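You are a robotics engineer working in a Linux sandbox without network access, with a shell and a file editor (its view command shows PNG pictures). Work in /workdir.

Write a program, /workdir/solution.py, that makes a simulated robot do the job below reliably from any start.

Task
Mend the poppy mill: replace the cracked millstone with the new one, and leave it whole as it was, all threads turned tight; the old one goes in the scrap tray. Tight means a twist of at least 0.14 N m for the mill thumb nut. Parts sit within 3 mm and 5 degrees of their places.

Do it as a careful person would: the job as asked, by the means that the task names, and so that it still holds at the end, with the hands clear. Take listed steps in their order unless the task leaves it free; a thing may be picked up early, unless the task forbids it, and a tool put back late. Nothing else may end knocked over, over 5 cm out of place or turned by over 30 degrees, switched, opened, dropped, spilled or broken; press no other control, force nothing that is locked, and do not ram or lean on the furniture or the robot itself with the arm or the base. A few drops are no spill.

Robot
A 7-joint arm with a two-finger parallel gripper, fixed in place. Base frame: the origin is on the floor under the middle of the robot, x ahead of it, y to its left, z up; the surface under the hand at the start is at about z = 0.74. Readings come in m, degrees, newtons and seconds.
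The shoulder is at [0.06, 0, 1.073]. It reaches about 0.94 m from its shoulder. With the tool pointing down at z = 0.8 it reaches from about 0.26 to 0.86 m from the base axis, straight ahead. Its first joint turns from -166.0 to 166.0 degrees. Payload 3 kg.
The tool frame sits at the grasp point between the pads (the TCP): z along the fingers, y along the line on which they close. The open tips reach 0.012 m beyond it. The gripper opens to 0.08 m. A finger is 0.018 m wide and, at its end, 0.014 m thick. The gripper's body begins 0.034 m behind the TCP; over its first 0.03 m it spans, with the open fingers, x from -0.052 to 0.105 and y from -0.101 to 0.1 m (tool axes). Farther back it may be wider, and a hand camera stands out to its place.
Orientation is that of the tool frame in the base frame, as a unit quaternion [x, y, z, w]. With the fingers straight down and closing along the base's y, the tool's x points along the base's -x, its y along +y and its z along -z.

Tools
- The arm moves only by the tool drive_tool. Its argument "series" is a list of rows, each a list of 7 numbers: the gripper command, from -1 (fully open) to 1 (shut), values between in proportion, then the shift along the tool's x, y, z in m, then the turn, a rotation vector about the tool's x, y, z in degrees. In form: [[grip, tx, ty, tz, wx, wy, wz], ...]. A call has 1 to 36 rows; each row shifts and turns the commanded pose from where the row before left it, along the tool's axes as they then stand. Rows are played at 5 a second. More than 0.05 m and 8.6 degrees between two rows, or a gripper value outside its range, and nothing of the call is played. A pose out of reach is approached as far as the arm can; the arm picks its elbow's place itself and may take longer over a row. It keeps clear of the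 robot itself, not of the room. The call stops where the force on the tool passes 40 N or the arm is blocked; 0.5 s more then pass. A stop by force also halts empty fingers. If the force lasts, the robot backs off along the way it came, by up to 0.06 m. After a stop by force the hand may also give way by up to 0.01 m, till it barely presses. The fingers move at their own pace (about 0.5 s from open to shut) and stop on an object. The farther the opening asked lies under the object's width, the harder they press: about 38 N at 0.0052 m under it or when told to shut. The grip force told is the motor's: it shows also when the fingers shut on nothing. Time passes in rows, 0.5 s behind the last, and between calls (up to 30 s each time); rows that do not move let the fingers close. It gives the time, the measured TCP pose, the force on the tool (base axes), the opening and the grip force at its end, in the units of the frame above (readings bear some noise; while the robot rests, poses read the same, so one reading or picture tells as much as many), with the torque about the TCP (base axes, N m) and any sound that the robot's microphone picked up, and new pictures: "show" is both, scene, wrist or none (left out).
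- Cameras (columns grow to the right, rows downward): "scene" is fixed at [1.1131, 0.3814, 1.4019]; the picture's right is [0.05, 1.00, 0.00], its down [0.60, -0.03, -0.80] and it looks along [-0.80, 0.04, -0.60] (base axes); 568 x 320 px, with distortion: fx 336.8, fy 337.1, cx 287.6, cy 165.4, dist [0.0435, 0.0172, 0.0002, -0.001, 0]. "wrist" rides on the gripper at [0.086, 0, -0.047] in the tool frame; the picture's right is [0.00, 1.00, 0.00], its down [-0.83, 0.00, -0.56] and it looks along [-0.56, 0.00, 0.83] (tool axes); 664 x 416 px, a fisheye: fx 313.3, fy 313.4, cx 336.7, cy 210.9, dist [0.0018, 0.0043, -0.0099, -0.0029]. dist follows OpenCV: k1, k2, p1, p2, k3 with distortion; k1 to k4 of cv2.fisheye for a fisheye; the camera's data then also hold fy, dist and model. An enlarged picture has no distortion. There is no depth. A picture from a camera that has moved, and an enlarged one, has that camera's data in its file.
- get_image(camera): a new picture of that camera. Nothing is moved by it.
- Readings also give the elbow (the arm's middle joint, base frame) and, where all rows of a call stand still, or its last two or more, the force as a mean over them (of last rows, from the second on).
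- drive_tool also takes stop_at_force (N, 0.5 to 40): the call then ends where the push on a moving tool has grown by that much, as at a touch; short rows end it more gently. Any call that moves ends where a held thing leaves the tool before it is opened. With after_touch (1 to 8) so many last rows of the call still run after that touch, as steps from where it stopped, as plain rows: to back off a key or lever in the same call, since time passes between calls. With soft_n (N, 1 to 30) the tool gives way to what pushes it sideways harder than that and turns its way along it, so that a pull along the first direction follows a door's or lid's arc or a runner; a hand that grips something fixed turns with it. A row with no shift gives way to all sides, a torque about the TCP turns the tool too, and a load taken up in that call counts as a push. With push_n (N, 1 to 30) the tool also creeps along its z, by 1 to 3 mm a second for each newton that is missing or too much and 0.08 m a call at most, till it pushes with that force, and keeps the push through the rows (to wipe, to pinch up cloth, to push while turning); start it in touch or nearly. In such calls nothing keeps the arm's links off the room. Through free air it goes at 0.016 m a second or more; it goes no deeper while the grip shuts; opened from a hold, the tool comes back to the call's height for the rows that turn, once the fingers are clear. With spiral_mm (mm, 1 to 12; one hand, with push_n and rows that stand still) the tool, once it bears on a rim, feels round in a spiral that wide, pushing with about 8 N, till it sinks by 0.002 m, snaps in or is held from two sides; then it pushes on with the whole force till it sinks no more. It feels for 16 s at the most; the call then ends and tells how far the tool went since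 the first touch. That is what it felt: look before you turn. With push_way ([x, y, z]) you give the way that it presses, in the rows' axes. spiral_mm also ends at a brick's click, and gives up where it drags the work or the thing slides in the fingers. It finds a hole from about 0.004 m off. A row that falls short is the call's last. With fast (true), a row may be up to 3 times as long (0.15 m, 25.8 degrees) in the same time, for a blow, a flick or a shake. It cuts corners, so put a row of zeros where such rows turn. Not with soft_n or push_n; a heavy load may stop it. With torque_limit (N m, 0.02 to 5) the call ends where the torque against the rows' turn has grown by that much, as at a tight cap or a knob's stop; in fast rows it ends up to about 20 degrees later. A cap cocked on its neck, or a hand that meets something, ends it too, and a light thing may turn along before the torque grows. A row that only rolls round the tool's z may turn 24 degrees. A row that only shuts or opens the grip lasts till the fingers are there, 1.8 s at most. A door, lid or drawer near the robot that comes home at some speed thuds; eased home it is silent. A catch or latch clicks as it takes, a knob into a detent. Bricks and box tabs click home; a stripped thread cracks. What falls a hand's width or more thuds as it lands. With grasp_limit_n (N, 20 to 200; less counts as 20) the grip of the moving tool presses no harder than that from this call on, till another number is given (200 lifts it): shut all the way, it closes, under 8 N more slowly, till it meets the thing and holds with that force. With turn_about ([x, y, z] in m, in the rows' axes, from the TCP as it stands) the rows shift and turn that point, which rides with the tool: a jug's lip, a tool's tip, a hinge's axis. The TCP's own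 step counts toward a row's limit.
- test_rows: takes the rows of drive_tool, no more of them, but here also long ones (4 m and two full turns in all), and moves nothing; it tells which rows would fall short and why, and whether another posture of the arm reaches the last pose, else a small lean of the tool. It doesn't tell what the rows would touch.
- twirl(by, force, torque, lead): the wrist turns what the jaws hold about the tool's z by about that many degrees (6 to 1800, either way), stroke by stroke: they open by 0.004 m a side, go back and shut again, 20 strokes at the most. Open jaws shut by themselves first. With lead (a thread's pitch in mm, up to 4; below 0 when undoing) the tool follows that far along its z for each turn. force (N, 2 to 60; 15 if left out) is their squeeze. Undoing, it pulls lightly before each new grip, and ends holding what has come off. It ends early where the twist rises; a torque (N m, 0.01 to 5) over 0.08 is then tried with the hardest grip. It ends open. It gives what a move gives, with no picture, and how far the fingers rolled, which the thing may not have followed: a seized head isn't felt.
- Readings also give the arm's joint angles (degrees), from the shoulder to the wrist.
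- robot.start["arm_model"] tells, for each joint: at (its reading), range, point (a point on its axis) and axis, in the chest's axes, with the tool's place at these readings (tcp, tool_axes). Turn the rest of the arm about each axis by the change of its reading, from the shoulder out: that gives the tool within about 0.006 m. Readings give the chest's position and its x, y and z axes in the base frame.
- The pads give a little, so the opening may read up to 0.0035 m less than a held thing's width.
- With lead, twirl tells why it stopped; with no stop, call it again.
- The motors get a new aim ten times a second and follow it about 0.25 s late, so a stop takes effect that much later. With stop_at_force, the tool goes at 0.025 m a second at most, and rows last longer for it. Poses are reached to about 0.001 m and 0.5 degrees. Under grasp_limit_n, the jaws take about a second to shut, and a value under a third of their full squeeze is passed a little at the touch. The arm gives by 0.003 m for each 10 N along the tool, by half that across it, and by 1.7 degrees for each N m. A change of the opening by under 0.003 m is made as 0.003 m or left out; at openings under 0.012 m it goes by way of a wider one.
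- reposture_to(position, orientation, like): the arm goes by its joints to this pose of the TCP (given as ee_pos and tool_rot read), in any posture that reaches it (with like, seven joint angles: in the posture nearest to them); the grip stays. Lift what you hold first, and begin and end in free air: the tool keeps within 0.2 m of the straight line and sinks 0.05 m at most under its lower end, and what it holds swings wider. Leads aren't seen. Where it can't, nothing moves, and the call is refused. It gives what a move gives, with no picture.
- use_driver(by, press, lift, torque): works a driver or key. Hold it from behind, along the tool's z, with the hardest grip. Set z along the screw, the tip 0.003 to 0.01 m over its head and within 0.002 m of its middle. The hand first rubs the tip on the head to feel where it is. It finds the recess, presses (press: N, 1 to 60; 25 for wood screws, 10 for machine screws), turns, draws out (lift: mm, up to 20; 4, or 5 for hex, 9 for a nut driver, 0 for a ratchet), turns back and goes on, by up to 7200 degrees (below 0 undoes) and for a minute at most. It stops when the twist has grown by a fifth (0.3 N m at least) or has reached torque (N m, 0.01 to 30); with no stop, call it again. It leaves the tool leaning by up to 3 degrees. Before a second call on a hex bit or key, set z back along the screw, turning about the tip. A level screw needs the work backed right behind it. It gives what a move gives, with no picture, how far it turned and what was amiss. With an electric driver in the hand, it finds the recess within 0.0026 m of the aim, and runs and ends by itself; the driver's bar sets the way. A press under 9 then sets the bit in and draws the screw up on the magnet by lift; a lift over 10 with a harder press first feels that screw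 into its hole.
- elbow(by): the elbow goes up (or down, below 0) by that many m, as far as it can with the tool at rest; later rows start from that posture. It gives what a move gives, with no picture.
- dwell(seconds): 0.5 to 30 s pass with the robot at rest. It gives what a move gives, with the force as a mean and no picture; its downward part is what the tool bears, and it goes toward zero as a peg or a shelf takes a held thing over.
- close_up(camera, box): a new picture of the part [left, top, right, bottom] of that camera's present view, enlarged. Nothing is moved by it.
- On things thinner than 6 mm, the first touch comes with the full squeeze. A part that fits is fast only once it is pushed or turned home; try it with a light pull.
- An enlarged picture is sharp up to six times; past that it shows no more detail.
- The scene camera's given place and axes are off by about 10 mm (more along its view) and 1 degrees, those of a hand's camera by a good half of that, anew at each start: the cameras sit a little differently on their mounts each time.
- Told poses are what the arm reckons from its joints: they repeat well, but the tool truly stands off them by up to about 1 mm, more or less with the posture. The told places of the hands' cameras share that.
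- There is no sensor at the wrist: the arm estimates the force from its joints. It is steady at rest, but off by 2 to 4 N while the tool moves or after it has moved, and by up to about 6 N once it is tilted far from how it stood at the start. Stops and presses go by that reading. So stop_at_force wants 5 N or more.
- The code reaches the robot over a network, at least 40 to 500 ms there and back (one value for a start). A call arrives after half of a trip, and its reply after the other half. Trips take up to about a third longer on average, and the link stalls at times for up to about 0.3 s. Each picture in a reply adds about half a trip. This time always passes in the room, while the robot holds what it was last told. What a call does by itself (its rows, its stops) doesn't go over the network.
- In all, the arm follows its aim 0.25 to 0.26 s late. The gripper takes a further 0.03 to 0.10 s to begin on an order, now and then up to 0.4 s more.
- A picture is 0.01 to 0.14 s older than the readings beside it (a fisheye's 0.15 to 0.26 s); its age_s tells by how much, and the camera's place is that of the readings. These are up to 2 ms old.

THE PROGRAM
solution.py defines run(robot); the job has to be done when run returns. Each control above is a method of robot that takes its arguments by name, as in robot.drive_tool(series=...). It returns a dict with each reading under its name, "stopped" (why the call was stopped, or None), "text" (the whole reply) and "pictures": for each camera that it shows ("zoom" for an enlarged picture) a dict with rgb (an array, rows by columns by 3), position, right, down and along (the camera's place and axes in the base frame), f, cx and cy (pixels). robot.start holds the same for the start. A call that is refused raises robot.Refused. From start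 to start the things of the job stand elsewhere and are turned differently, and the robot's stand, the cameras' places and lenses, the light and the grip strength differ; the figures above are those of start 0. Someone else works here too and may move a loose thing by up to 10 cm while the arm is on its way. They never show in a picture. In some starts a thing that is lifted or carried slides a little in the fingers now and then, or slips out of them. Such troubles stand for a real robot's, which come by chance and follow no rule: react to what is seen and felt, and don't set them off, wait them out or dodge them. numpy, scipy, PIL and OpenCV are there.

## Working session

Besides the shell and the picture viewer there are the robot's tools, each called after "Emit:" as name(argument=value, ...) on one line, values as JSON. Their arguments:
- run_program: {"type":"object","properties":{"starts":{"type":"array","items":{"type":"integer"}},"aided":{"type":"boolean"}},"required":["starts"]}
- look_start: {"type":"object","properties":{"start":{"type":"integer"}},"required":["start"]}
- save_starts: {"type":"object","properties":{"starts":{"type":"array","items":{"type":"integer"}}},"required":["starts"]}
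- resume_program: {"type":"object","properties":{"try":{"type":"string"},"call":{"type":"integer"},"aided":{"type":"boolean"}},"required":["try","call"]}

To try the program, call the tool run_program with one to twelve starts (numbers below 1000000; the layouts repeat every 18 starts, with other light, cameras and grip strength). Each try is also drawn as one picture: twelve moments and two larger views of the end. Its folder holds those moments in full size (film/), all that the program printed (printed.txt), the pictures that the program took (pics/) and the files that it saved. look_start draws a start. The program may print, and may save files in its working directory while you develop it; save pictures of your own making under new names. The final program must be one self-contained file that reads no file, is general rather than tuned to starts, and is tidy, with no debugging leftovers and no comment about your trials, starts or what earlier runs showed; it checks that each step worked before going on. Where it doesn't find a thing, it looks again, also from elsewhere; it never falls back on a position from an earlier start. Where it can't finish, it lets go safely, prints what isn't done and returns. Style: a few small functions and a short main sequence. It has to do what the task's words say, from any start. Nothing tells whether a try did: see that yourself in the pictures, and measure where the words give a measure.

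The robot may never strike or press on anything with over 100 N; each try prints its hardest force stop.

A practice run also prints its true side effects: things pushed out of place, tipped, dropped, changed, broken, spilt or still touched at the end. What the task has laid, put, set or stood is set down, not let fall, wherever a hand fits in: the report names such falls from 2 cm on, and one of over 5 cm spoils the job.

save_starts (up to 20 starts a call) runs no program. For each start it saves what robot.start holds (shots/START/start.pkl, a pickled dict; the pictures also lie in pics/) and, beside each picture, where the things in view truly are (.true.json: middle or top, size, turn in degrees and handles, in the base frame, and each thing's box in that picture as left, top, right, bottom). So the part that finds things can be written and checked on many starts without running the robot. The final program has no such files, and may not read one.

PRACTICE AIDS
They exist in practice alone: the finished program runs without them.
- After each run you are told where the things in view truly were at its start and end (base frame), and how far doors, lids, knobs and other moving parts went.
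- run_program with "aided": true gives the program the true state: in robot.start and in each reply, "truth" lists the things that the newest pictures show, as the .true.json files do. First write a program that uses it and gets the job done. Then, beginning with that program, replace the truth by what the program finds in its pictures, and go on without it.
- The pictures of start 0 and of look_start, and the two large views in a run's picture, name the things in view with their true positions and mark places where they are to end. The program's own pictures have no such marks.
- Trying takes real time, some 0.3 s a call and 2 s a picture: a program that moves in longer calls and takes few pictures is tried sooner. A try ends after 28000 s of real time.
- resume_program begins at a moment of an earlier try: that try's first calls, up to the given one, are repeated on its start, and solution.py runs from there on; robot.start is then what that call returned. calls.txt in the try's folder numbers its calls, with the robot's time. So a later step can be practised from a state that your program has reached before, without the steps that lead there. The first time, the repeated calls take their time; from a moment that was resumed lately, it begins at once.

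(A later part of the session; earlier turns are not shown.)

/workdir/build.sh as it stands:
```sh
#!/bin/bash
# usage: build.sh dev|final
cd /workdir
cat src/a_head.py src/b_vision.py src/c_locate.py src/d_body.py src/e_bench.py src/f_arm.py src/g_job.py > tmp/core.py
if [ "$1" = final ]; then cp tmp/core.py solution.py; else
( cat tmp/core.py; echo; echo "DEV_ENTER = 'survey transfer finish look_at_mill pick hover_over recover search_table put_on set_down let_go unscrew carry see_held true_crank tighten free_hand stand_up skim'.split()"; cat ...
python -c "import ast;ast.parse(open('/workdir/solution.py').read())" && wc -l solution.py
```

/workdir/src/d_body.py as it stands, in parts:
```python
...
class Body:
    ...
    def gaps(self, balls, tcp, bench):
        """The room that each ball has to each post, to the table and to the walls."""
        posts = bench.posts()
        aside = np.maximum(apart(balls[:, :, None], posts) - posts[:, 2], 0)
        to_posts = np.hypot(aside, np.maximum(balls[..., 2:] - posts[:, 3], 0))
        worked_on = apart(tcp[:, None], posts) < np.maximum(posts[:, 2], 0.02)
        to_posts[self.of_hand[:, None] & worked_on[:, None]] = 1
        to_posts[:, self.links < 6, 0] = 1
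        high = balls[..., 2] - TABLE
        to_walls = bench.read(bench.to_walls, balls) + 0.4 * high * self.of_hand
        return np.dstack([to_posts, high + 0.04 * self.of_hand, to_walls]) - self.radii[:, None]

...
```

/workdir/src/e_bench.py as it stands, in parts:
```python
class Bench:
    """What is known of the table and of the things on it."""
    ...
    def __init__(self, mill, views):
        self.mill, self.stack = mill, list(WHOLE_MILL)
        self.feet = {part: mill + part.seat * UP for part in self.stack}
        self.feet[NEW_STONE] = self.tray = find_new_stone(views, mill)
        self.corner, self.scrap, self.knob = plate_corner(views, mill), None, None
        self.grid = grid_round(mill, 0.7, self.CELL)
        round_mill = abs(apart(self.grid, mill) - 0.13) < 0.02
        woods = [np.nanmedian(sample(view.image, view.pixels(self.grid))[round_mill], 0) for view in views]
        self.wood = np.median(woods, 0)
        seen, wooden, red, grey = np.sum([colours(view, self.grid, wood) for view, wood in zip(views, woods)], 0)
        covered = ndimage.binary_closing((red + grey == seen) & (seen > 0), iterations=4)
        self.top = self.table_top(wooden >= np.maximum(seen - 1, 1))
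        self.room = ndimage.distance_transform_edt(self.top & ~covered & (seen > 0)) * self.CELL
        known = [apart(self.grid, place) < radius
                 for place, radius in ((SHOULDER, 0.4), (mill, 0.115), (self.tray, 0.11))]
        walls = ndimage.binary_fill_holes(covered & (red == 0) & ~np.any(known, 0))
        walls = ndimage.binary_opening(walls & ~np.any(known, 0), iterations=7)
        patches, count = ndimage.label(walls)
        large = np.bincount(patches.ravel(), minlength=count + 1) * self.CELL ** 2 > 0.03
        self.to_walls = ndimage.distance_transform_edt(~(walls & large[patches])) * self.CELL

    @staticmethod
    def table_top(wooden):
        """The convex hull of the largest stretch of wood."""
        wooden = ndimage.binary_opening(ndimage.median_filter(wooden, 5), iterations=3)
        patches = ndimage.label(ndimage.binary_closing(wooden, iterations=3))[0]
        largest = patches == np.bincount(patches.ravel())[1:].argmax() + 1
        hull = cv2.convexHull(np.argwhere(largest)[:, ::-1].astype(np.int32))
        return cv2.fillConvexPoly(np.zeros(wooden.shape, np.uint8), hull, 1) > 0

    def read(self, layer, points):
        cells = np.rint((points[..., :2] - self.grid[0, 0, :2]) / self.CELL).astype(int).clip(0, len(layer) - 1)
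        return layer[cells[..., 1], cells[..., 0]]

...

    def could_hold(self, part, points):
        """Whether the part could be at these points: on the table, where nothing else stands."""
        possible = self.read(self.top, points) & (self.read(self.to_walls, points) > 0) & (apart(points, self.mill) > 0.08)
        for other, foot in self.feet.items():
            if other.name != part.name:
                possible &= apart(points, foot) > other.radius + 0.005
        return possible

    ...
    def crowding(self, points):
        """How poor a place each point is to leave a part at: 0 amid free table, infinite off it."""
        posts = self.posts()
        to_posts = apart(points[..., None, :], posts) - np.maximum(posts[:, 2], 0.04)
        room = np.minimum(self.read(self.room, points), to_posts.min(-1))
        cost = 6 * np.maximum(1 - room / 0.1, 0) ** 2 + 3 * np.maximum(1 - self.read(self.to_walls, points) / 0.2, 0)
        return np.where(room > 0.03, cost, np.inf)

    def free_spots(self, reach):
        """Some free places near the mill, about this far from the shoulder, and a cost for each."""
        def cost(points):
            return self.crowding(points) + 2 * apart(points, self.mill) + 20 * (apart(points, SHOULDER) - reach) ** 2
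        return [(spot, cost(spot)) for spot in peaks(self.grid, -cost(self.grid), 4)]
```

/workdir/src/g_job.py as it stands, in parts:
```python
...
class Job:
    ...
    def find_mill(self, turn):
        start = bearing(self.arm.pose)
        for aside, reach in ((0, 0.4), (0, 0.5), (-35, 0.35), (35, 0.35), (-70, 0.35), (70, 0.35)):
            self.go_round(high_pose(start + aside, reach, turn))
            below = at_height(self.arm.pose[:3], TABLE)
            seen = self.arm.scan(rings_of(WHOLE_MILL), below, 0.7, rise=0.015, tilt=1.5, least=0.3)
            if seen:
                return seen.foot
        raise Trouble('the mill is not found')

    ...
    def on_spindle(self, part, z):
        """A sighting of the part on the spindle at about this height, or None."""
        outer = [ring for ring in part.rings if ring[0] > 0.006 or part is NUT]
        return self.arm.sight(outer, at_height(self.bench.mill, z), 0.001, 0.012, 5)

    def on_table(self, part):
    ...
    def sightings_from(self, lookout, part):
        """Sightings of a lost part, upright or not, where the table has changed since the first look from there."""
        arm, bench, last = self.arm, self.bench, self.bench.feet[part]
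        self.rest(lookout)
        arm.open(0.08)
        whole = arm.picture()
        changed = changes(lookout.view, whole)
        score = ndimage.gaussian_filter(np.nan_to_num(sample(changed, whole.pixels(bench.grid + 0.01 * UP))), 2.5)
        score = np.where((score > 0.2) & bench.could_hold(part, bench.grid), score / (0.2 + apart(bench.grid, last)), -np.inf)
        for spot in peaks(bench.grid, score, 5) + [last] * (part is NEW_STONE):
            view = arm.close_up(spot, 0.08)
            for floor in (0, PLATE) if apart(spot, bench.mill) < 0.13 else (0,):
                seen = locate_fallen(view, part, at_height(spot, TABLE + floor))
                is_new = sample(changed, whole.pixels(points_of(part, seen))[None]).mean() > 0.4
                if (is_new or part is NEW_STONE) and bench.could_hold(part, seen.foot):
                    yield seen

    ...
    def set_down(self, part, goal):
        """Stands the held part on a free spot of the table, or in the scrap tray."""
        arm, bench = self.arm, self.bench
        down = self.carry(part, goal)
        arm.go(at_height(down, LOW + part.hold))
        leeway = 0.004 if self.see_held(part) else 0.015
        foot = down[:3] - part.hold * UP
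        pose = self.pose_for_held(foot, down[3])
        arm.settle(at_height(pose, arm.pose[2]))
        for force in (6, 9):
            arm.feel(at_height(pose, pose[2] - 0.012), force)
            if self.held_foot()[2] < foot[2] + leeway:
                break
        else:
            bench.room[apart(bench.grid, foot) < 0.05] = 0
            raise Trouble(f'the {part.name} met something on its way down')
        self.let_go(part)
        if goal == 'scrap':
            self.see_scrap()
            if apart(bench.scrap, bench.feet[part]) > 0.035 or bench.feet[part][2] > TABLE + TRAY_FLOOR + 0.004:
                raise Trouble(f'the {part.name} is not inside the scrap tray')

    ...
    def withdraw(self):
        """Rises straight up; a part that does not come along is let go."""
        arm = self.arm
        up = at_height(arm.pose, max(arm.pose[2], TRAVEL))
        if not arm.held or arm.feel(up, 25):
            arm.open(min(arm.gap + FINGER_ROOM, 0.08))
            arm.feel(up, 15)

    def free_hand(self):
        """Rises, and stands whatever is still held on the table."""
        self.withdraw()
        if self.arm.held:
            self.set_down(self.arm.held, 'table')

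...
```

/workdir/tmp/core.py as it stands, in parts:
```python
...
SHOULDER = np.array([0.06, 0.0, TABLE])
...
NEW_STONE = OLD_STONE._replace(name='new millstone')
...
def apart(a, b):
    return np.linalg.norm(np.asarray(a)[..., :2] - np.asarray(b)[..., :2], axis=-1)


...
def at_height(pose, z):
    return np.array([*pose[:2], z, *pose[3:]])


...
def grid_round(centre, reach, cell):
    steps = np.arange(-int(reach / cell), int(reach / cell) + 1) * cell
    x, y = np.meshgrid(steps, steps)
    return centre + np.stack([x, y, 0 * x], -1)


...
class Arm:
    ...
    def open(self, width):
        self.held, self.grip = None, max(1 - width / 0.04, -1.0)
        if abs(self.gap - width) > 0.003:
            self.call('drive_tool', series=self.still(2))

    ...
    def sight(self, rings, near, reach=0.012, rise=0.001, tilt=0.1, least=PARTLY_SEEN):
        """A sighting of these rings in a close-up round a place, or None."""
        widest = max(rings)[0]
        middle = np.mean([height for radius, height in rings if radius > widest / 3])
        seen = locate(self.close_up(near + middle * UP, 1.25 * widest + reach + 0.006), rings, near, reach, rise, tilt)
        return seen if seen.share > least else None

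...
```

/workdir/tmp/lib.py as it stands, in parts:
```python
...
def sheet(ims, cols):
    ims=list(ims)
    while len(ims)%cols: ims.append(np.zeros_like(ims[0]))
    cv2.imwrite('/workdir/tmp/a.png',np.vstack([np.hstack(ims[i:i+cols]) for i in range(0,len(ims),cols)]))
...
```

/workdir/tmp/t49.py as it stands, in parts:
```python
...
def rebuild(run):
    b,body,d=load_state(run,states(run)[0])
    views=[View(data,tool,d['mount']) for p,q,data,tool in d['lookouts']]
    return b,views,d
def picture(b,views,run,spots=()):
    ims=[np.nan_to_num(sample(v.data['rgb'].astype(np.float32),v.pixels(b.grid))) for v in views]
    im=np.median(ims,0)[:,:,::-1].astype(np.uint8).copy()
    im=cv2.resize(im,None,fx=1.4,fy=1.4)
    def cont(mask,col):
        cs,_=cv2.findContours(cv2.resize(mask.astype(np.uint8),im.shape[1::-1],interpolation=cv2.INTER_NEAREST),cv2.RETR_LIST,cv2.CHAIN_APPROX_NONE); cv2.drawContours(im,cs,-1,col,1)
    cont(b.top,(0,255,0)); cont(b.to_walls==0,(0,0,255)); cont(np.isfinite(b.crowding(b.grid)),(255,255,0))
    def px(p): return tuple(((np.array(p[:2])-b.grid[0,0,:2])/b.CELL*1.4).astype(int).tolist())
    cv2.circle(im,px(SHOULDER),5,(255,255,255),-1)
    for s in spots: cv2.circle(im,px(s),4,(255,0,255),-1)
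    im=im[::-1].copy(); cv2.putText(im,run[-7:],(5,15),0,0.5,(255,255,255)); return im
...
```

View /workdir/tmp/a.png

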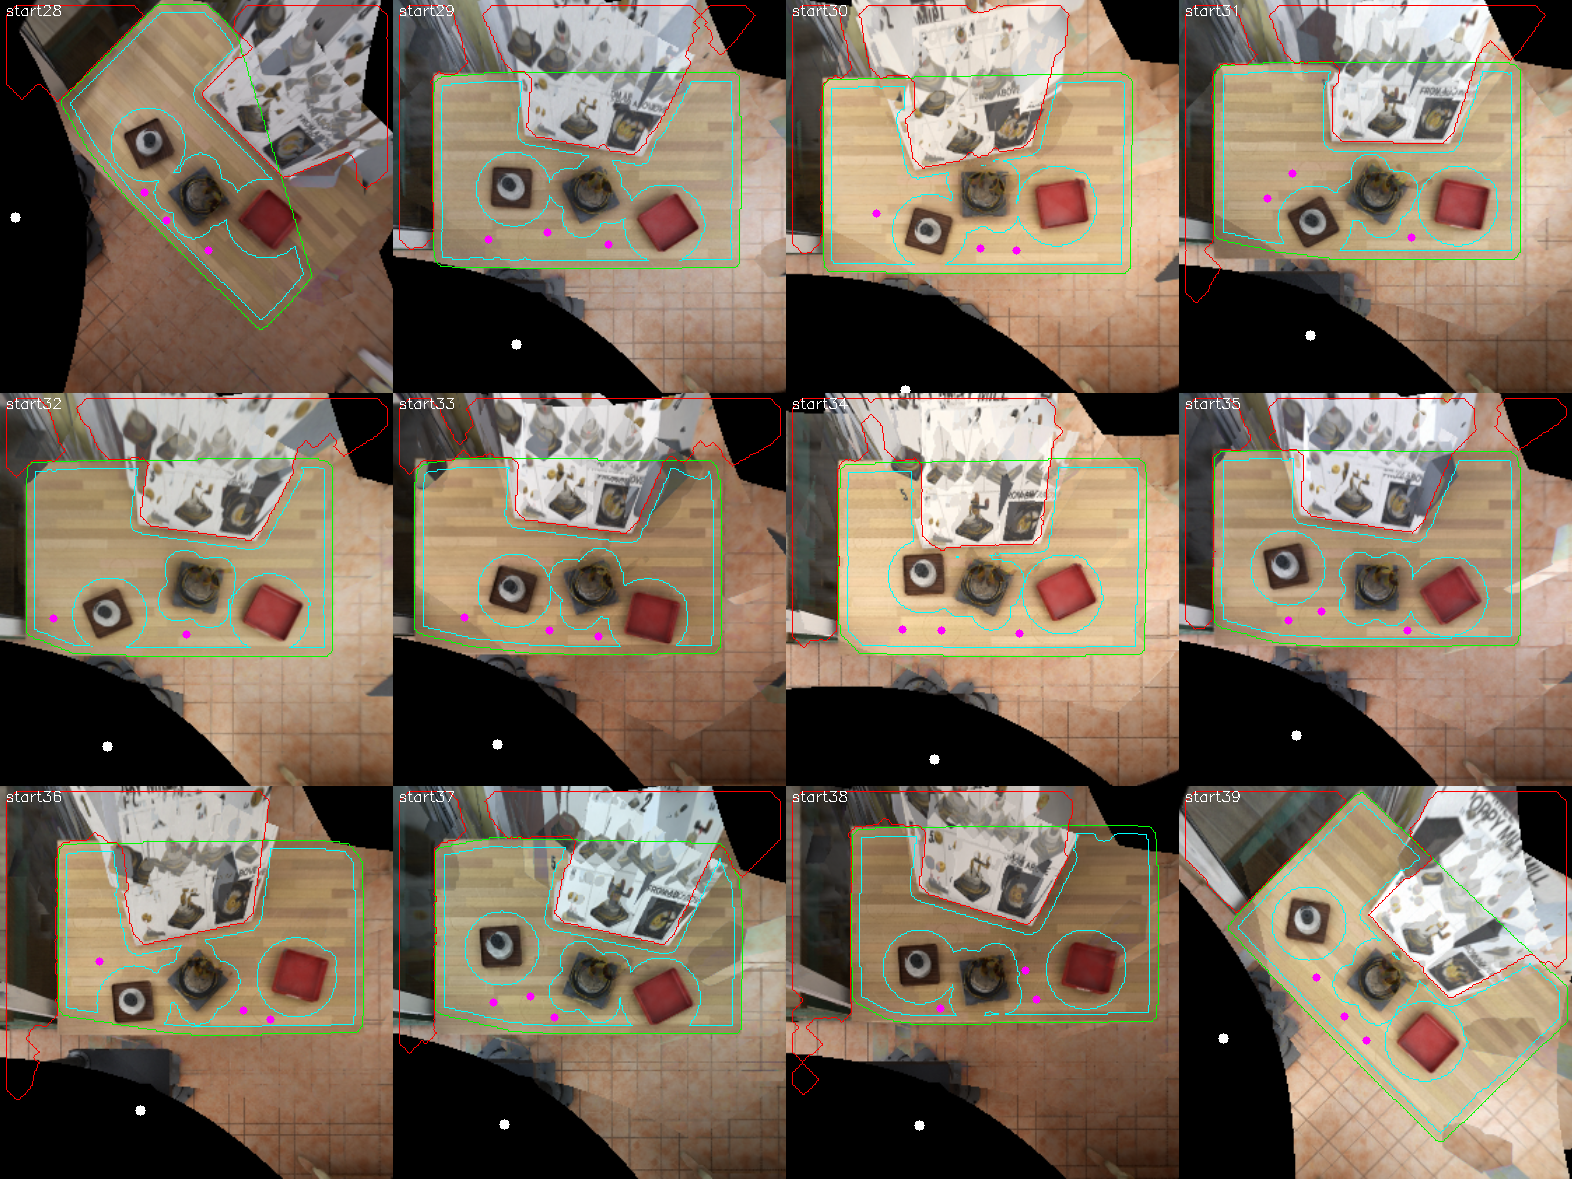

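```bash
cd /workdir; python - <<'E'
p='src/e_bench.py'; s=open(p).read()
s=s.replace("self.grid = grid_round(mill, 0.7, self.CELL)","self.grid = grid_round(mill, 0.95, self.CELL)")
s=s.replace('''    def could_hold(self''','''    def shun(self, point):
        """Leaves no more parts near this point."""
        self.room = np.minimum(self.room, apart(self.grid, point) - 0.05)

    def could_hold(self''')
open(p,'w').write(s)
p='src/g_job.py'; s=open(p).read()
s=s.replace("            bench.room[apart(bench.grid, foot) < 0.05] = 0\n","")
s=s.replace('''        """Rises, and stands whatever is still held on the table."""
        self.withdraw()
        if self.arm.held:
''','''        """Rises, and stands whatever is still held on the table, away from where the trouble was."""
        self.withdraw()
        if self.arm.held:
            self.bench.shun(self.arm.pose)
''')
s=s.replace('''        return self.arm.sight(outer, at_height(self.bench.mill, z), 0.001, 0.012, 5)
''','''        seen = self.arm.sight(outer, at_height(self.bench.mill, z), 0.001, 0.012, 5)
        return seen if seen and seen.foot[2] > self.bench.mill[2] + part.seat - 0.004 else None
''')
s=s.replace("+ [last] * (part is NEW_STONE)","+ [bench.tray] * (part is NEW_STONE)")
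s=s.replace("((0, 0.4), (0, 0.5), (-35, 0.35), (35, 0.35), (-70, 0.35), (70, 0.35))","((0, 0.4), (0, 0.5), (-30, 0.4), (20, 0.35), (-60, 0.4))")
open(p,'w').write(s)
E
cat > tmp/t50.py <<'E'
exec(open('/workdir/tmp/t49.py').read().split("if __name__")[0])
ims=[]
for run in sys.argv[1:]:
    b0,views,d=rebuild(run)
    t0=time.time(); b=Bench(b0.mill,views); b.knob,b.scrap=b0.knob,b0.scrap
    spots=[s for s,c in b.free_spots(0.48)]
    im=picture(b,views,run,spots); ims.append(cv2.resize(im,(392,392),interpolation=cv2.INTER_AREA))
sheet(ims,4)
E
python tmp/t50.py $(cd runs; ls -d 029_*); grep -B14 -m1 "arm of the crank" runs/029_start36/log.txt | cut -c1-170
python - <<'E'
import re,glob,numpy as np
z=[]
for f in glob.glob('/workdir/runs/029*/log.txt')+glob.glob('/workdir/runs/01[5-7]*/log.txt'):
    for m in re.finditer(r'locate n\d+ r(\S+) near(\[[^\]]*\]) reach0.001 -> (\[[^\]]*\]) ax\S+ \S+ share (\S+)',open(f).read()):
        if float(m.group(4))>0.42: z.append((float(m.group(1)),eval(m.group(3))[2],float(m.group(4))))
z=np.array(z)
for r in np.unique(z[:,0]): k=z[z[:,0]==r]; print(r,len(k),np.percentile(k[:,1],[0,2,10,50,90,100]).round(4),np.percentile(k[:,2],[0,2,10,50]).round(2))
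E
```

```text
#232 t589.6 dwell {'seconds': 0.5} p[0.1958, 0.3213, 1.2195] h-113.0 l15.3 gap0.0796 G0.1 F[1.1, 0.5, 0.0] T[0.08, 0.24, -0.11] q[62.0, -27.0, 4.0, 122.0, 2.0, 101.0, -2.
>> pick crank mill
#233 t590.4 reposture_to {'position': [0.2, 0.32, 1.22], 'orientation': [-0.55, 0.83, -0.07, -0.11], 'like': [64.3, -27.2, 2.1, 121.9, 0.7, 100.6, -0.9]} p[0.1958, 0.3213
#234 t591.5 dwell {'seconds': 0.5} p[0.1958, 0.3213, 1.2195] h-113.0 l15.3 gap0.0796 G0.1 F[1.3, 0.5, 0.2] T[0.09, 0.23, -0.12] q[62.0, -27.0, 4.0, 122.0, 2.0, 101.0, -2.
>> hover_over crank mill
#235 t592.7 drive_tool {'series': 2} p[0.1958, 0.3213, 1.2195] h-113.0 l15.3 gap0.0445 G0.0 F[1.2, 0.6, 0.0] T[0.08, 0.22, -0.12] q[62.0, -27.0, 4.0, 122.0, 2.0, 101.0, -
#236 t595.6 drive_tool {'series': 11} p[0.4292, 0.3544, 0.9704] h-82.5 l0.1 gap0.0445 G0.0 F[0.1, 0.5, 0.4] T[-0.22, -0.13, 0.04] q[55.0, 2.0, -11.0, 133.0, 0.0, 46.0, -5
#237 t597.4 drive_tool {'series': 6} p[0.4282, 0.3549, 0.815] h-83.1 l0.1 gap0.0445 G0.1 F[0.1, -0.5, 0.4] T[0.23, -0.02, 0.03] q[55.0, 21.0, -10.0, 135.0, 9.0, 24.0, -59
#238 close_up {'camera': 'wrist', 'box': [277.0, 154.0, 421.0, 298.0]}
  -- locate n4 r0.012 near[0.4287, 0.3542, 0.742] reach0.012 -> [0.44, 0.3502, 0.7433] ax[-0.0, 0.0] share 0.09 [0.2s]
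#239 get_image {'camera': 'wrist'}
#240 close_up {'camera': 'wrist', 'box': [200.0, 230.0, 324.0, 354.0]}
  -- locate n4 r0.012 near[0.4707, 0.4067, 0.742] reach0.015 -> [0.4717, 0.41, 0.74] ax[0.0, 0.2] share 0.77 [0.5s]
#241 close_up {'camera': 'wrist', 'box': [110.0, 119.0, 406.0, 415.0]}
  !! TROUBLE ('the arm of the crank is not seen',)
0.012 59 [0.8704 0.8704 0.8706 0.8712 0.8719 0.8725] [0.57 0.58 0.6  0.67]
0.0139 128 [0.8843 0.8845 0.8848 0.8854 0.8913 0.893 ] [0.79 0.84 0.86 0.92]
0.0268 59 [0.8355 0.8357 0.8359 0.8364 0.837  0.8379] [0.92 0.93 0.96 0.99]
0.0439 65 [0.7837 0.7844 0.7883 0.7937 0.7944 0.795 ] [0.43 0.55 0.71 0.96]
```

View /workdir/tmp/a.png

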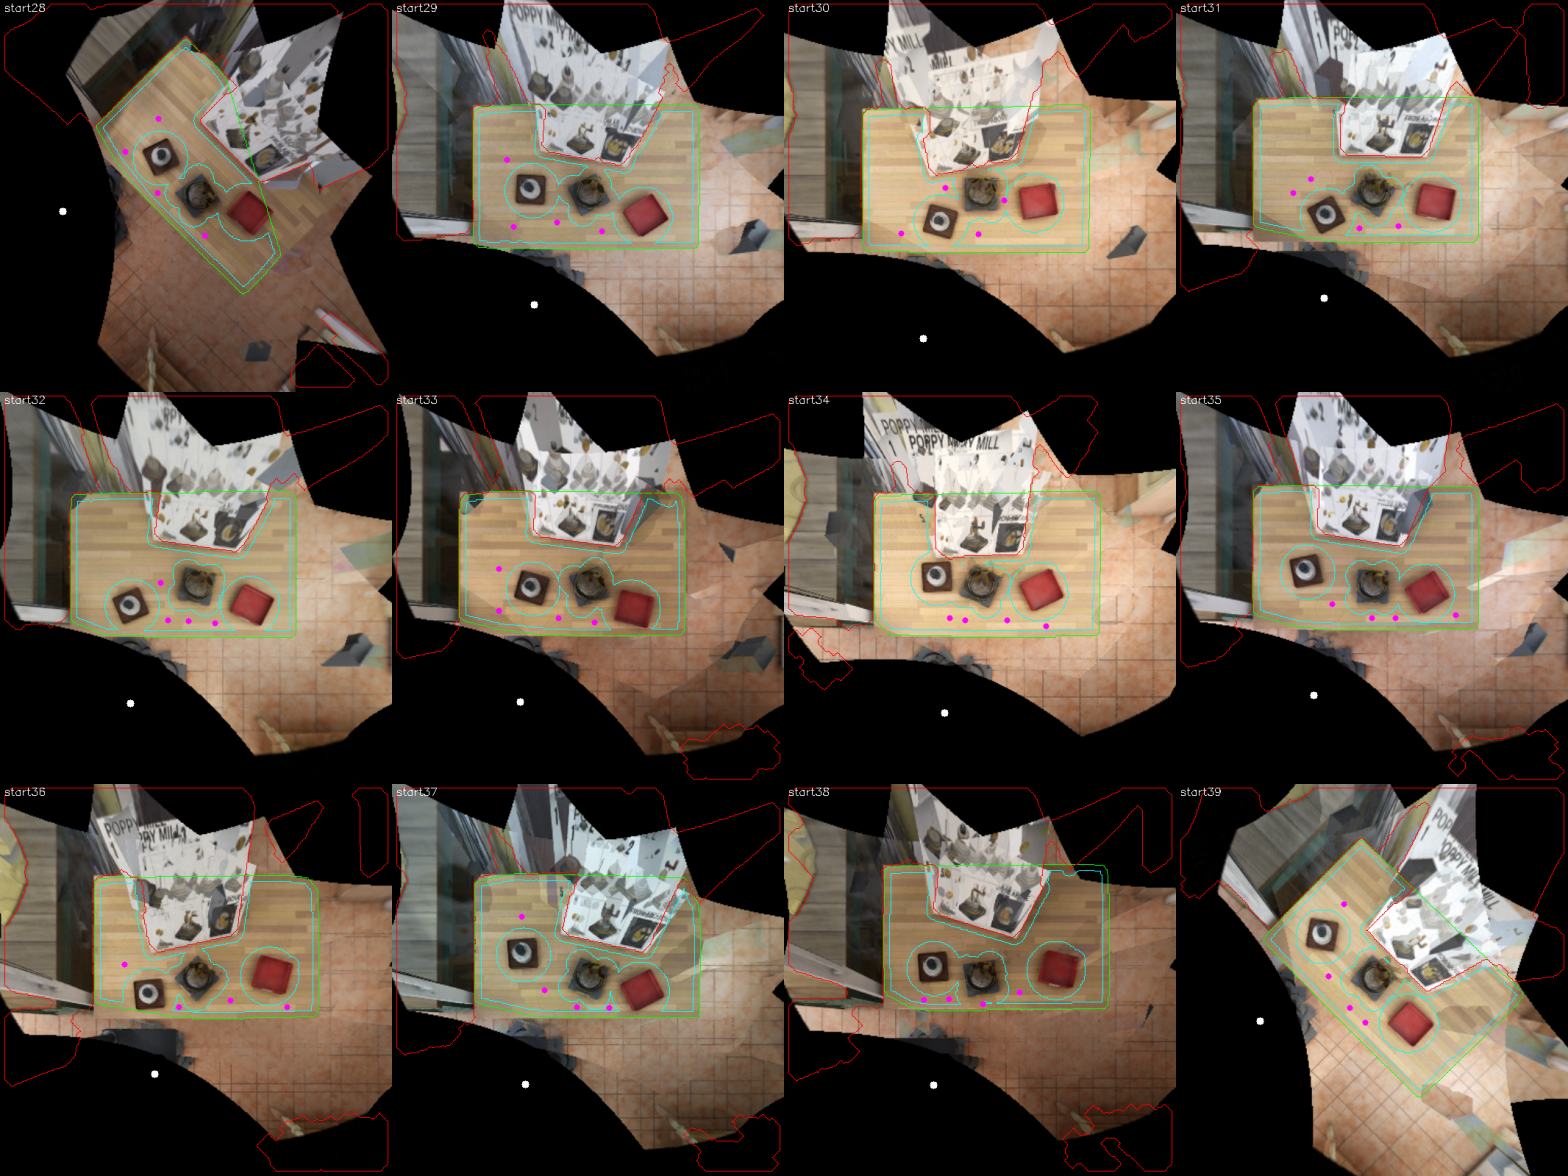

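```bash
cd /workdir; python - <<'E'
p='src/e_bench.py'; s=open(p).read()
old=s[s.index("        known = [apart"):s.index("    @staticmethod\n    def table_top")]
new='''        known = [apart(self.grid, place) < radius for place, radius in ((SHOULDER, 0.4), (mill, 0.115), (self.tray, 0.11))]
        walls = self.large_patches(covered & (red == 0), np.any(known, 0))
        self.to_leaflet = ndimage.distance_transform_edt(~(walls & self.top)) * self.CELL
        self.to_walls = ndimage.distance_transform_edt(~walls | self.top) * self.CELL

    @staticmethod
    def large_patches(cells, without):
        """The large, solid patches among these cells."""
        cells = ndimage.binary_opening(ndimage.binary_fill_holes(cells & ~without) & ~without, iterations=7)
        patches = ndimage.label(cells)[0]
        return cells & (np.bincount(patches.ravel())[patches] * Bench.CELL ** 2 > 0.03)

'''
s=s.replace(old,new)
s=s.replace("(self.read(self.to_walls, points) > 0)","(self.read(self.to_leaflet, points) > 0)")
s=s.replace("""        cost = 6 * np.maximum(1 - room / 0.1, 0) ** 2 + 3 * np.maximum(1 - self.read(self.to_walls, points) / 0.2, 0)
""","""        leaflet, wall = (np.maximum(1 - self.read(layer, points) / 0.2, 0) for layer in (self.to_leaflet, self.to_walls))
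        cost = 6 * np.maximum(1 - room / 0.1, 0) ** 2 + 3 * leaflet + 12 * wall
""")
open(p,'w').write(s)
p='src/d_body.py'; s=open(p).read()
s=s.replace('''        to_walls = bench.read(bench.to_walls, balls) + 0.4 * high * self.of_hand
''','''        to_walls = np.minimum(bench.read(bench.to_leaflet, balls) + 0.4 * high * self.of_hand, bench.read(bench.to_walls, balls) - 0.02)
''')
s=s.replace('"""The room that each ball has to each post, to the table and to the walls."""','"""The room that each ball has to each post, to the table, and to the walls or the leaflet, which leans back."""')
open(p,'w').write(s)
E
sed -i 's/cont(b.to_walls==0,(0,0,255));/cont(b.to_walls==0,(0,0,255)); cont(b.to_leaflet==0,(0,128,255));/' tmp/t49.py; python tmp/t50.py $(cd runs; ls -d 029_*)
python - <<'E'
import re,glob,numpy as np
for f in glob.glob('/workdir/runs/029*/log.txt')+glob.glob('/workdir/runs/01[5-7]*/log.txt'):
    z=[(eval(m.group(3))[2],float(m.group(4))) for m in re.finditer(r'locate n\d+ r(0.0439) near(\[[^\]]*\]) reach0.001 -> (\[[^\]]*\]) ax\S+ \S+ share (\S+)',open(f).read())]
    z=[a for a in z if a[1]>.42 and (a[0]<0.792 or a[1]<.8)]
    if z: print(f,z)
E
```

```text
/workdir/runs/029_start34/log.txt [(0.785, 0.55), (0.7845, 0.59), (0.7855, 0.56), (0.7845, 0.59), (0.7852, 0.56), (0.7843, 0.59), (0.7837, 0.43)]
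```

View /workdir/tmp/a.png

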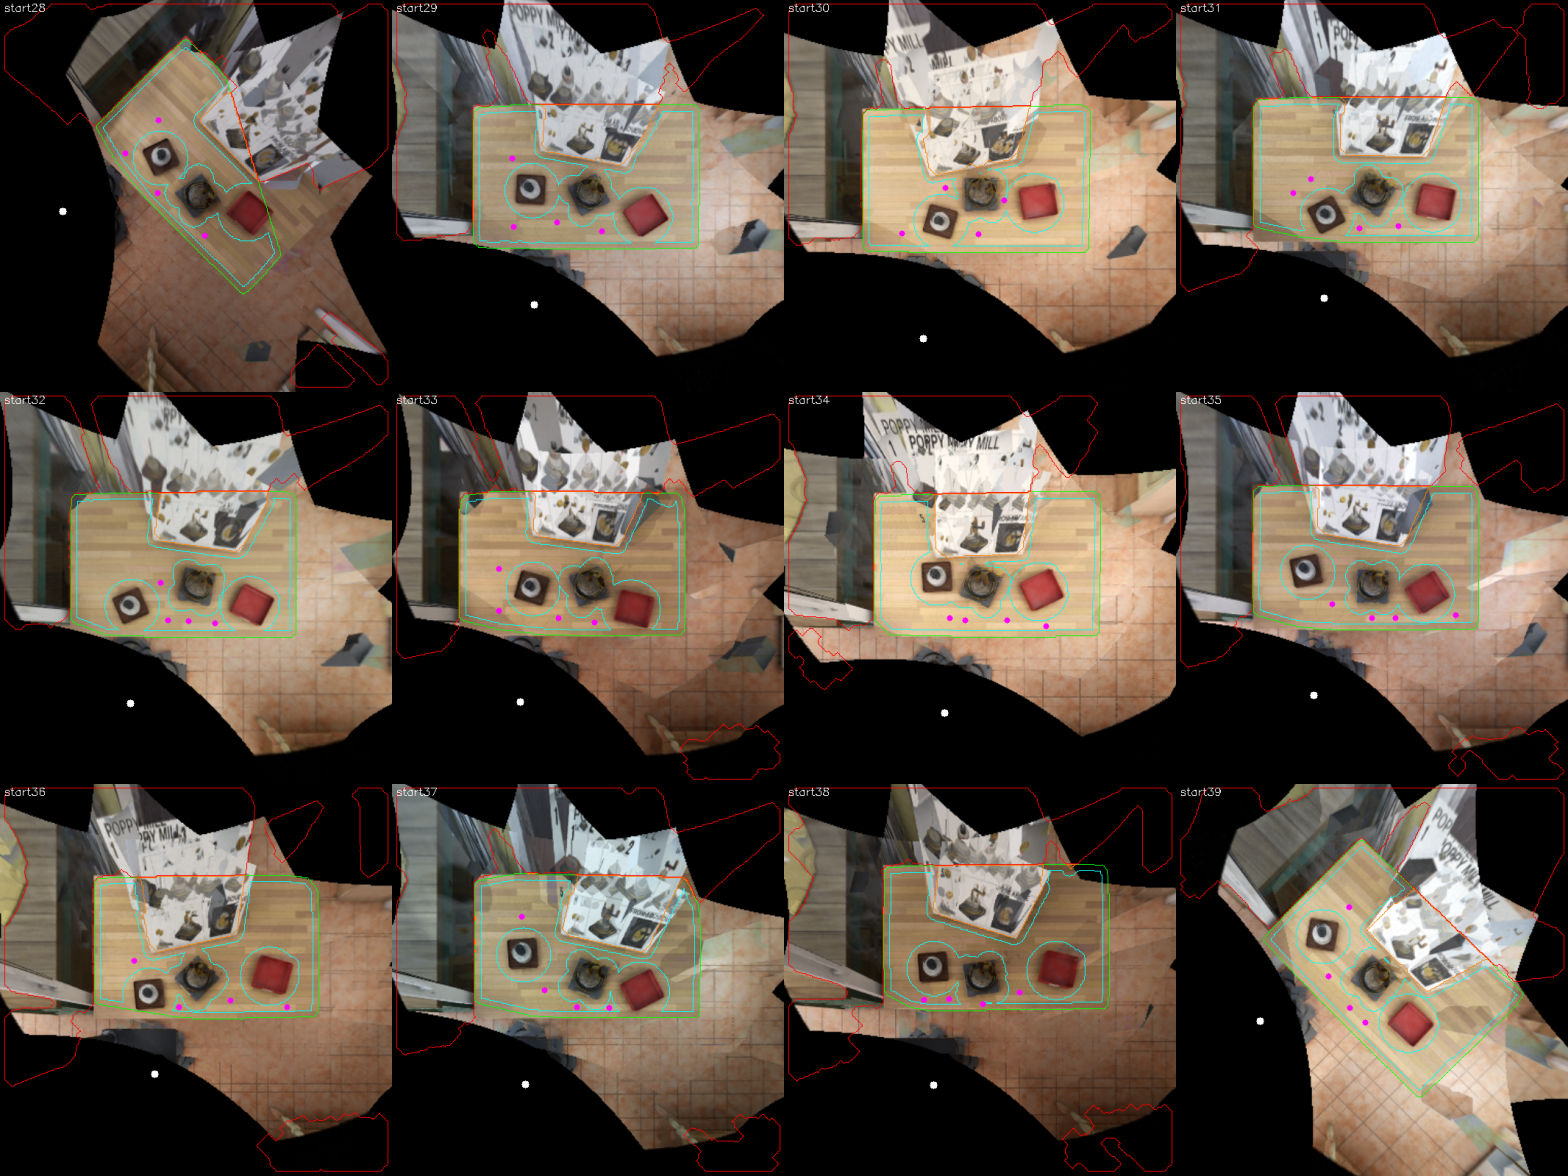

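```bash
cd /workdir; rm -rf runs/029_start{28,29,30,33,35,37,38,39}/pics runs/029_start*/film; ./build.sh dev
```

```text
1463 solution.py
```

Emit:
run_program(starts=[32,34,40,41,42,43,44,45,46,47,48,49])

```text
start 32: the program ran to its end; ended at 921 s after 284 calls; force stops 0; side effects: none; picture: runs/030_start32/film.png
truly, at the start (base frame, m): poppy mill middle [0.374, 0.557, 0.82], turned -12.0 degrees; new millstone middle [0.059, 0.469, 0.765], turned 23.0 degrees; brass seed cup middle [0.374, 0.557, 0.853], turned -12.0 degrees; mill crank middle [0.406, 0.562, 0.889], turned 8.0 degrees; mill thumb nut middle [0.374, 0.557, 0.893], turned -12.0 degrees; cracked millstone middle [0.374, 0.557, 0.815], turned -12.0 degrees; scrap top [0.635, 0.472, 0.744], turned -27.0 degrees; scrap tray middle [0.635, 0.472, 0.751], turned -27.0 degrees
truly, at the end (base frame, m): poppy mill middle [0.374, 0.557, 0.82], turned -12.0 degrees; new millstone middle [0.374, 0.558, 0.815], turned 103.0 degrees; brass seed cup middle [0.374, 0.557, 0.853], turned 28.0 degrees; mill crank middle [0.406, 0.561, 0.889], turned 8.0 degrees; mill thumb nut middle [0.374, 0.557, 0.893], turned -146.0 degrees; cracked millstone middle [0.638, 0.473, 0.765], turned 48.0 degrees; scrap top [0.635, 0.472, 0.744], turned -27.0 degrees
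truly, parts that move: sliding patio door slides from 0 (shut) to 950 (open) mm: 950 at the start, 950 to 950 on the way, 950 at the end
The mill is mended.

start 34: the program ran to its end; ended at 922 s after 281 calls; force stops 0; side effects: none; picture: runs/030_start34/film.png
truly, at the start (base frame, m): poppy mill middle [0.229, 0.606, 0.82], turned -23.0 degrees; new millstone middle [0.02, 0.655, 0.765], turned 3.0 degrees; brass seed cup middle [0.229, 0.606, 0.853], turned -23.0 degrees; mill crank middle [0.261, 0.604, 0.889], turned -3.0 degrees; mill thumb nut middle [0.229, 0.606, 0.893], turned -23.0 degrees; cracked millstone middle [0.229, 0.606, 0.815], turned -23.0 degrees; scrap top [0.517, 0.589, 0.744], turned 26.0 degrees; small wooden tray middle [0.02, 0.655, 0.746], turned 3.0 degrees
truly, at the end (base frame, m): poppy mill middle [0.229, 0.606, 0.82], turned -23.0 degrees; new millstone middle [0.228, 0.606, 0.815], turned 44.0 degrees; brass seed cup middle [0.228, 0.606, 0.853], turned -84.0 degrees; mill crank middle [0.261, 0.604, 0.889], turned -3.0 degrees; mill thumb nut middle [0.229, 0.606, 0.893], turned 166.0 degrees; cracked millstone middle [0.52, 0.59, 0.765], turned 17.0 degrees; scrap top [0.517, 0.589, 0.744], turned 26.0 degrees
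The mill is mended.

start 40: the program ran to its end; ended at 890 s after 278 calls; force stops 0; side effects: none; picture: runs/030_start40/film.png
truly, at the start (base frame, m): poppy mill middle [0.627, 0.19, 0.82], turned -106.0 degrees; new millstone middle [0.399, 0.433, 0.765], turned -13.0 degrees; brass seed cup middle [0.627, 0.19, 0.853], turned -106.0 degrees; mill crank middle [0.63, 0.157, 0.889], turned -86.0 degrees; mill thumb nut middle [0.627, 0.19, 0.893], turned -106.0 degrees; cracked millstone middle [0.627, 0.19, 0.815], turned -106.0 degrees; scrap top [0.865, 0.04, 0.744], turned -45.0 degrees; small wooden tray middle [0.399, 0.433, 0.746], turned -13.0 degrees
truly, at the end (base frame, m): poppy mill middle [0.627, 0.19, 0.82], turned -106.0 degrees; new millstone middle [0.627, 0.189, 0.815], turned 67.0 degrees; brass seed cup middle [0.627, 0.189, 0.853], turned -106.0 degrees; mill crank middle [0.63, 0.157, 0.889], turned -86.0 degrees; mill thumb nut middle [0.627, 0.19, 0.893], turned -96.0 degrees; cracked millstone middle [0.868, 0.038, 0.765], turned 174.0 degrees; scrap top [0.865, 0.04, 0.744], turned -45.0 degrees
The mill is mended.

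start 41: the program ran to its end; ended at 868 s after 283 calls; force stops 0; side effects: none; picture: runs/030_start41/film.png
truly, at the start (base frame, m): poppy mill middle [0.432, 0.513, 0.82], turned -12.0 degrees; new millstone middle [0.253, 0.738, 0.765], turned -21.0 degrees; brass seed cup middle [0.432, 0.513, 0.853], turned -12.0 degrees; mill crank middle [0.464, 0.517, 0.889], turned 8.0 degrees; mill thumb nut middle [0.432, 0.513, 0.893], turned -12.0 degrees; cracked millstone middle [0.432, 0.513, 0.815], turned -12.0 degrees; scrap top [0.667, 0.204, 0.744], turned -42.0 degrees; scrap tray middle [0.667, 0.204, 0.751], turned -42.0 degrees
truly, at the end (base frame, m): poppy mill middle [0.432, 0.513, 0.82], turned -12.0 degrees; new millstone middle [0.433, 0.513, 0.815], turned -41.0 degrees; brass seed cup middle [0.432, 0.513, 0.853], turned -74.0 degrees; mill crank middle [0.464, 0.517, 0.889], turned 8.0 degrees; mill thumb nut middle [0.432, 0.513, 0.893], turned 118.0 degrees; cracked millstone middle [0.668, 0.204, 0.765], turned -32.0 degrees; scrap top [0.667, 0.204, 0.744], turned -42.0 degrees
truly, parts that move: sliding patio door slides from 0 (shut) to 950 (open) mm: 950 at the start, 950 to 950 on the way, 950 at the end
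The mill is mended.

start 42: the program ran to its end; ended at 909 s after 275 calls; force stops 1, the hardest at 40 N; side effects: none; picture: runs/030_start42/film.png
truly, at the start (base frame, m): poppy mill middle [0.206, 0.507, 0.82], turned 10.0 degrees; new millstone middle [-0.015, 0.537, 0.765], turned 19.0 degrees; brass seed cup middle [0.206, 0.507, 0.853], turned 10.0 degrees; mill crank middle [0.234, 0.523, 0.889], turned 30.0 degrees; mill thumb nut middle [0.206, 0.507, 0.893], turned 10.0 degrees; cracked millstone middle [0.206, 0.507, 0.815], turned 10.0 degrees; scrap top [0.494, 0.502, 0.744], turned -21.0 degrees; small wooden tray middle [-0.015, 0.537, 0.746], turned 19.0 degrees
truly, at the end (base frame, m): poppy mill middle [0.206, 0.507, 0.82], turned 10.0 degrees; new millstone middle [0.206, 0.507, 0.815], turned 59.0 degrees; brass seed cup middle [0.207, 0.507, 0.853], turned -71.0 degrees; mill crank middle [0.234, 0.522, 0.889], turned 29.0 degrees; mill thumb nut middle [0.206, 0.507, 0.893], turned 177.0 degrees; cracked millstone middle [0.499, 0.502, 0.765], turned 10.0 degrees; scrap top [0.494, 0.502, 0.744], turned -21.0 degrees
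truly, parts that move: sliding patio door slides from 0 (shut) to 950 (open) mm: 950 at the start, 950 to 950 on the way, 950 at the end
The mill is mended.

start 43: the program ran to its end; ended at 977 s after 301 calls; force stops 0; side effects: none; picture: runs/030_start43/film.png
truly, at the start (base frame, m): poppy mill middle [0.637, 0.268, 0.82], turned -45.0 degrees; new millstone middle [0.484, 0.548, 0.765], turned -81.0 degrees; brass seed cup middle [0.637, 0.268, 0.853], turned -45.0 degrees; mill crank middle [0.666, 0.254, 0.889], turned -25.0 degrees; mill thumb nut middle [0.637, 0.268, 0.893], turned -45.0 degrees; cracked millstone middle [0.637, 0.268, 0.815], turned -45.0 degrees; scrap top [0.83, 0.095, 0.744], turned -55.0 degrees
truly, at the end (base frame, m): poppy mill middle [0.637, 0.268, 0.82], turned -45.0 degrees; new millstone middle [0.637, 0.268, 0.815], turned -121.0 degrees; brass seed cup middle [0.637, 0.268, 0.853], turned -165.0 degrees; mill crank middle [0.665, 0.254, 0.889], turned -26.0 degrees; mill thumb nut middle [0.637, 0.268, 0.893], turned -144.0 degrees; cracked millstone middle [0.832, 0.092, 0.765], turned -165.0 degrees; scrap top [0.83, 0.095, 0.744], turned -55.0 degrees
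The mill is mended.

start 44: the program ran to its end; ended at 857 s after 283 calls; force stops 0; side effects: none; picture: runs/030_start44/film.png
truly, at the start (base frame, m): poppy mill middle [0.353, 0.493, 0.82], turned -39.0 degrees; new millstone middle [0.009, 0.449, 0.765], turned -11.0 degrees; brass seed cup middle [0.353, 0.493, 0.853], turned -39.0 degrees; mill crank middle [0.384, 0.482, 0.889], turned -19.0 degrees; mill thumb nut middle [0.353, 0.493, 0.893], turned -39.0 degrees; cracked millstone middle [0.353, 0.493, 0.815], turned -39.0 degrees; scrap top [0.579, 0.489, 0.744], turned 21.0 degrees; poppy mill leaflet middle [0.147, 0.774, 0.873], turned 14.0 degrees; small wooden tray middle [0.009, 0.449, 0.746], turned -11.0 degrees
truly, at the end (base frame, m): poppy mill middle [0.353, 0.493, 0.82], turned -39.0 degrees; new millstone middle [0.353, 0.493, 0.815], turned -31.0 degrees; brass seed cup middle [0.353, 0.493, 0.853], turned -80.0 degrees; mill crank middle [0.383, 0.483, 0.889], turned -20.0 degrees; mill thumb nut middle [0.353, 0.493, 0.893], turned 54.0 degrees; cracked millstone middle [0.585, 0.494, 0.765], turned -159.0 degrees; scrap top [0.579, 0.489, 0.744], turned 21.0 degrees
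The mill is mended.

start 45: the program ran to its end; ended at 927 s after 291 calls; force stops 0; side effects: none; picture: runs/030_start45/film.png
truly, at the start (base frame, m): poppy mill middle [0.278, 0.545, 0.82], turned -44.0 degrees; new millstone middle [-0.015, 0.707, 0.765], turned -61.0 degrees; brass seed cup middle [0.278, 0.545, 0.853], turned -44.0 degrees; mill crank middle [0.307, 0.532, 0.889], turned -24.0 degrees; mill thumb nut middle [0.278, 0.545, 0.893], turned -44.0 degrees; cracked millstone middle [0.278, 0.545, 0.815], turned -44.0 degrees; scrap top [0.502, 0.372, 0.744], turned -70.0 degrees
truly, at the end (base frame, m): poppy mill middle [0.278, 0.545, 0.82], turned -44.0 degrees; new millstone middle [0.277, 0.545, 0.815], turned -80.0 degrees; brass seed cup middle [0.277, 0.545, 0.853], turned 1.0 degrees; mill crank middle [0.307, 0.532, 0.889], turned -25.0 degrees; mill thumb nut middle [0.278, 0.545, 0.893], turned 145.0 degrees; cracked millstone middle [0.507, 0.369, 0.765], turned -41.0 degrees; scrap top [0.502, 0.372, 0.744], turned -70.0 degrees
The mill is mended.

start 46: the program ran to its end; ended at 946 s after 283 calls; force stops 0; side effects: none; picture: runs/030_start46/film.png
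truly, at the start (base frame, m): poppy mill middle [0.707, 0.074, 0.82], turned -54.0 degrees; new millstone middle [0.536, 0.26, 0.765], turned -64.0 degrees; brass seed cup middle [0.707, 0.074, 0.853], turned -54.0 degrees; mill crank middle [0.733, 0.056, 0.889], turned -34.0 degrees; mill thumb nut middle [0.707, 0.074, 0.893], turned -54.0 degrees; cracked millstone middle [0.707, 0.074, 0.815], turned -54.0 degrees; scrap top [0.958, -0.005, 0.744], turned -40.0 degrees
truly, at the end (base frame, m): poppy mill middle [0.707, 0.074, 0.82], turned -54.0 degrees; new millstone middle [0.706, 0.074, 0.815], turned -44.0 degrees; brass seed cup middle [0.707, 0.074, 0.853], turned -73.0 degrees; mill crank middle [0.733, 0.056, 0.889], turned -35.0 degrees; mill thumb nut middle [0.707, 0.074, 0.893], turned -99.0 degrees; cracked millstone middle [0.947, -0.006, 0.765], turned -154.0 degrees; scrap top [0.958, -0.005, 0.744], turned -40.0 degrees
The mill is mended.

start 47: the program ran to its end; ended at 1120 s after 378 calls; force stops 0; side effects: none; picture: runs/030_start47/film.png
truly, at the start (base frame, m): poppy mill middle [0.319, 0.526, 0.82], turned 26.0 degrees; new millstone middle [0.044, 0.555, 0.765], turned -3.0 degrees; brass seed cup middle [0.319, 0.526, 0.853], turned 26.0 degrees; mill crank middle [0.342, 0.549, 0.889], turned 46.0 degrees; mill thumb nut middle [0.319, 0.526, 0.893], turned 26.0 degrees; cracked millstone middle [0.319, 0.526, 0.815], turned 26.0 degrees; scrap top [0.59, 0.429, 0.744], turned 33.0 degrees; small wooden tray middle [0.044, 0.555, 0.746], turned -3.0 degrees
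truly, at the end (base frame, m): poppy mill middle [0.319, 0.526, 0.82], turned 26.0 degrees; new millstone middle [0.32, 0.526, 0.815], turned 97.0 degrees; brass seed cup middle [0.319, 0.526, 0.853], turned 6.0 degrees; mill crank middle [0.342, 0.549, 0.889], turned 46.0 degrees; mill thumb nut middle [0.319, 0.526, 0.893], turned -55.0 degrees; cracked millstone middle [0.592, 0.43, 0.765], turned 61.0 degrees; scrap top [0.59, 0.429, 0.744], turned 33.0 degrees
Trouble: the thumb nut slipped out of the fingers.
The mill is mended.

start 48: the program ran to its end; ended at 979 s after 279 calls; force stops 0; side effects: none; picture: runs/030_start48/film.png
truly, at the start (base frame, m): poppy mill middle [0.333, 0.692, 0.82], turned 1.0 degrees; new millstone middle [0.141, 0.567, 0.765], turned -16.0 degrees; brass seed cup middle [0.333, 0.692, 0.853], turned 1.0 degrees; mill crank middle [0.363, 0.704, 0.889], turned 21.0 degrees; mill thumb nut middle [0.333, 0.692, 0.893], turned 1.0 degrees; cracked millstone middle [0.333, 0.692, 0.815], turned 1.0 degrees; scrap top [0.605, 0.659, 0.744], turned 9.0 degrees; small wooden tray middle [0.141, 0.567, 0.746], turned -16.0 degrees
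truly, at the end (base frame, m): poppy mill middle [0.333, 0.692, 0.82], turned 1.0 degrees; new millstone middle [0.332, 0.693, 0.815], turned -116.0 degrees; brass seed cup middle [0.332, 0.693, 0.853], turned 21.0 degrees; mill crank middle [0.363, 0.704, 0.889], turned 22.0 degrees; mill thumb nut middle [0.333, 0.692, 0.893], turned -8.0 degrees; cracked millstone middle [0.608, 0.66, 0.765], turned -39.0 degrees; scrap top [0.605, 0.659, 0.744], turned 9.0 degrees
The mill is mended.

start 49: the program ran to its end; ended at 867 s after 276 calls; force stops 0; side effects: none; picture: runs/030_start49/film.png
truly, at the start (base frame, m): poppy mill middle [0.29, 0.494, 0.82], turned -30.0 degrees; new millstone middle [0.07, 0.399, 0.765], turned 28.0 degrees; brass seed cup middle [0.29, 0.494, 0.853], turned -30.0 degrees; mill crank middle [0.322, 0.488, 0.889], turned -10.0 degrees; mill thumb nut middle [0.29, 0.494, 0.893], turned -30.0 degrees; cracked millstone middle [0.29, 0.494, 0.815], turned -30.0 degrees; scrap top [0.587, 0.46, 0.744], turned -12.0 degrees; small wooden tray middle [0.07, 0.399, 0.746], turned 28.0 degrees
truly, at the end (base frame, m): poppy mill middle [0.29, 0.494, 0.82], turned -30.0 degrees; new millstone middle [0.29, 0.494, 0.815], turned 70.0 degrees; brass seed cup middle [0.289, 0.494, 0.853], turned 86.0 degrees; mill crank middle [0.321, 0.488, 0.889], turned -11.0 degrees; mill thumb nut middle [0.29, 0.494, 0.893], turned -108.0 degrees; cracked millstone middle [0.594, 0.462, 0.765], turned -50.0 degrees; scrap top [0.587, 0.46, 0.744], turned -12.0 degrees
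truly, parts that move: sliding patio door slides from 0 (shut) to 950 (open) mm: 950 at the start, 950 to 950 on the way, 950 at the end
The mill is mended.
```

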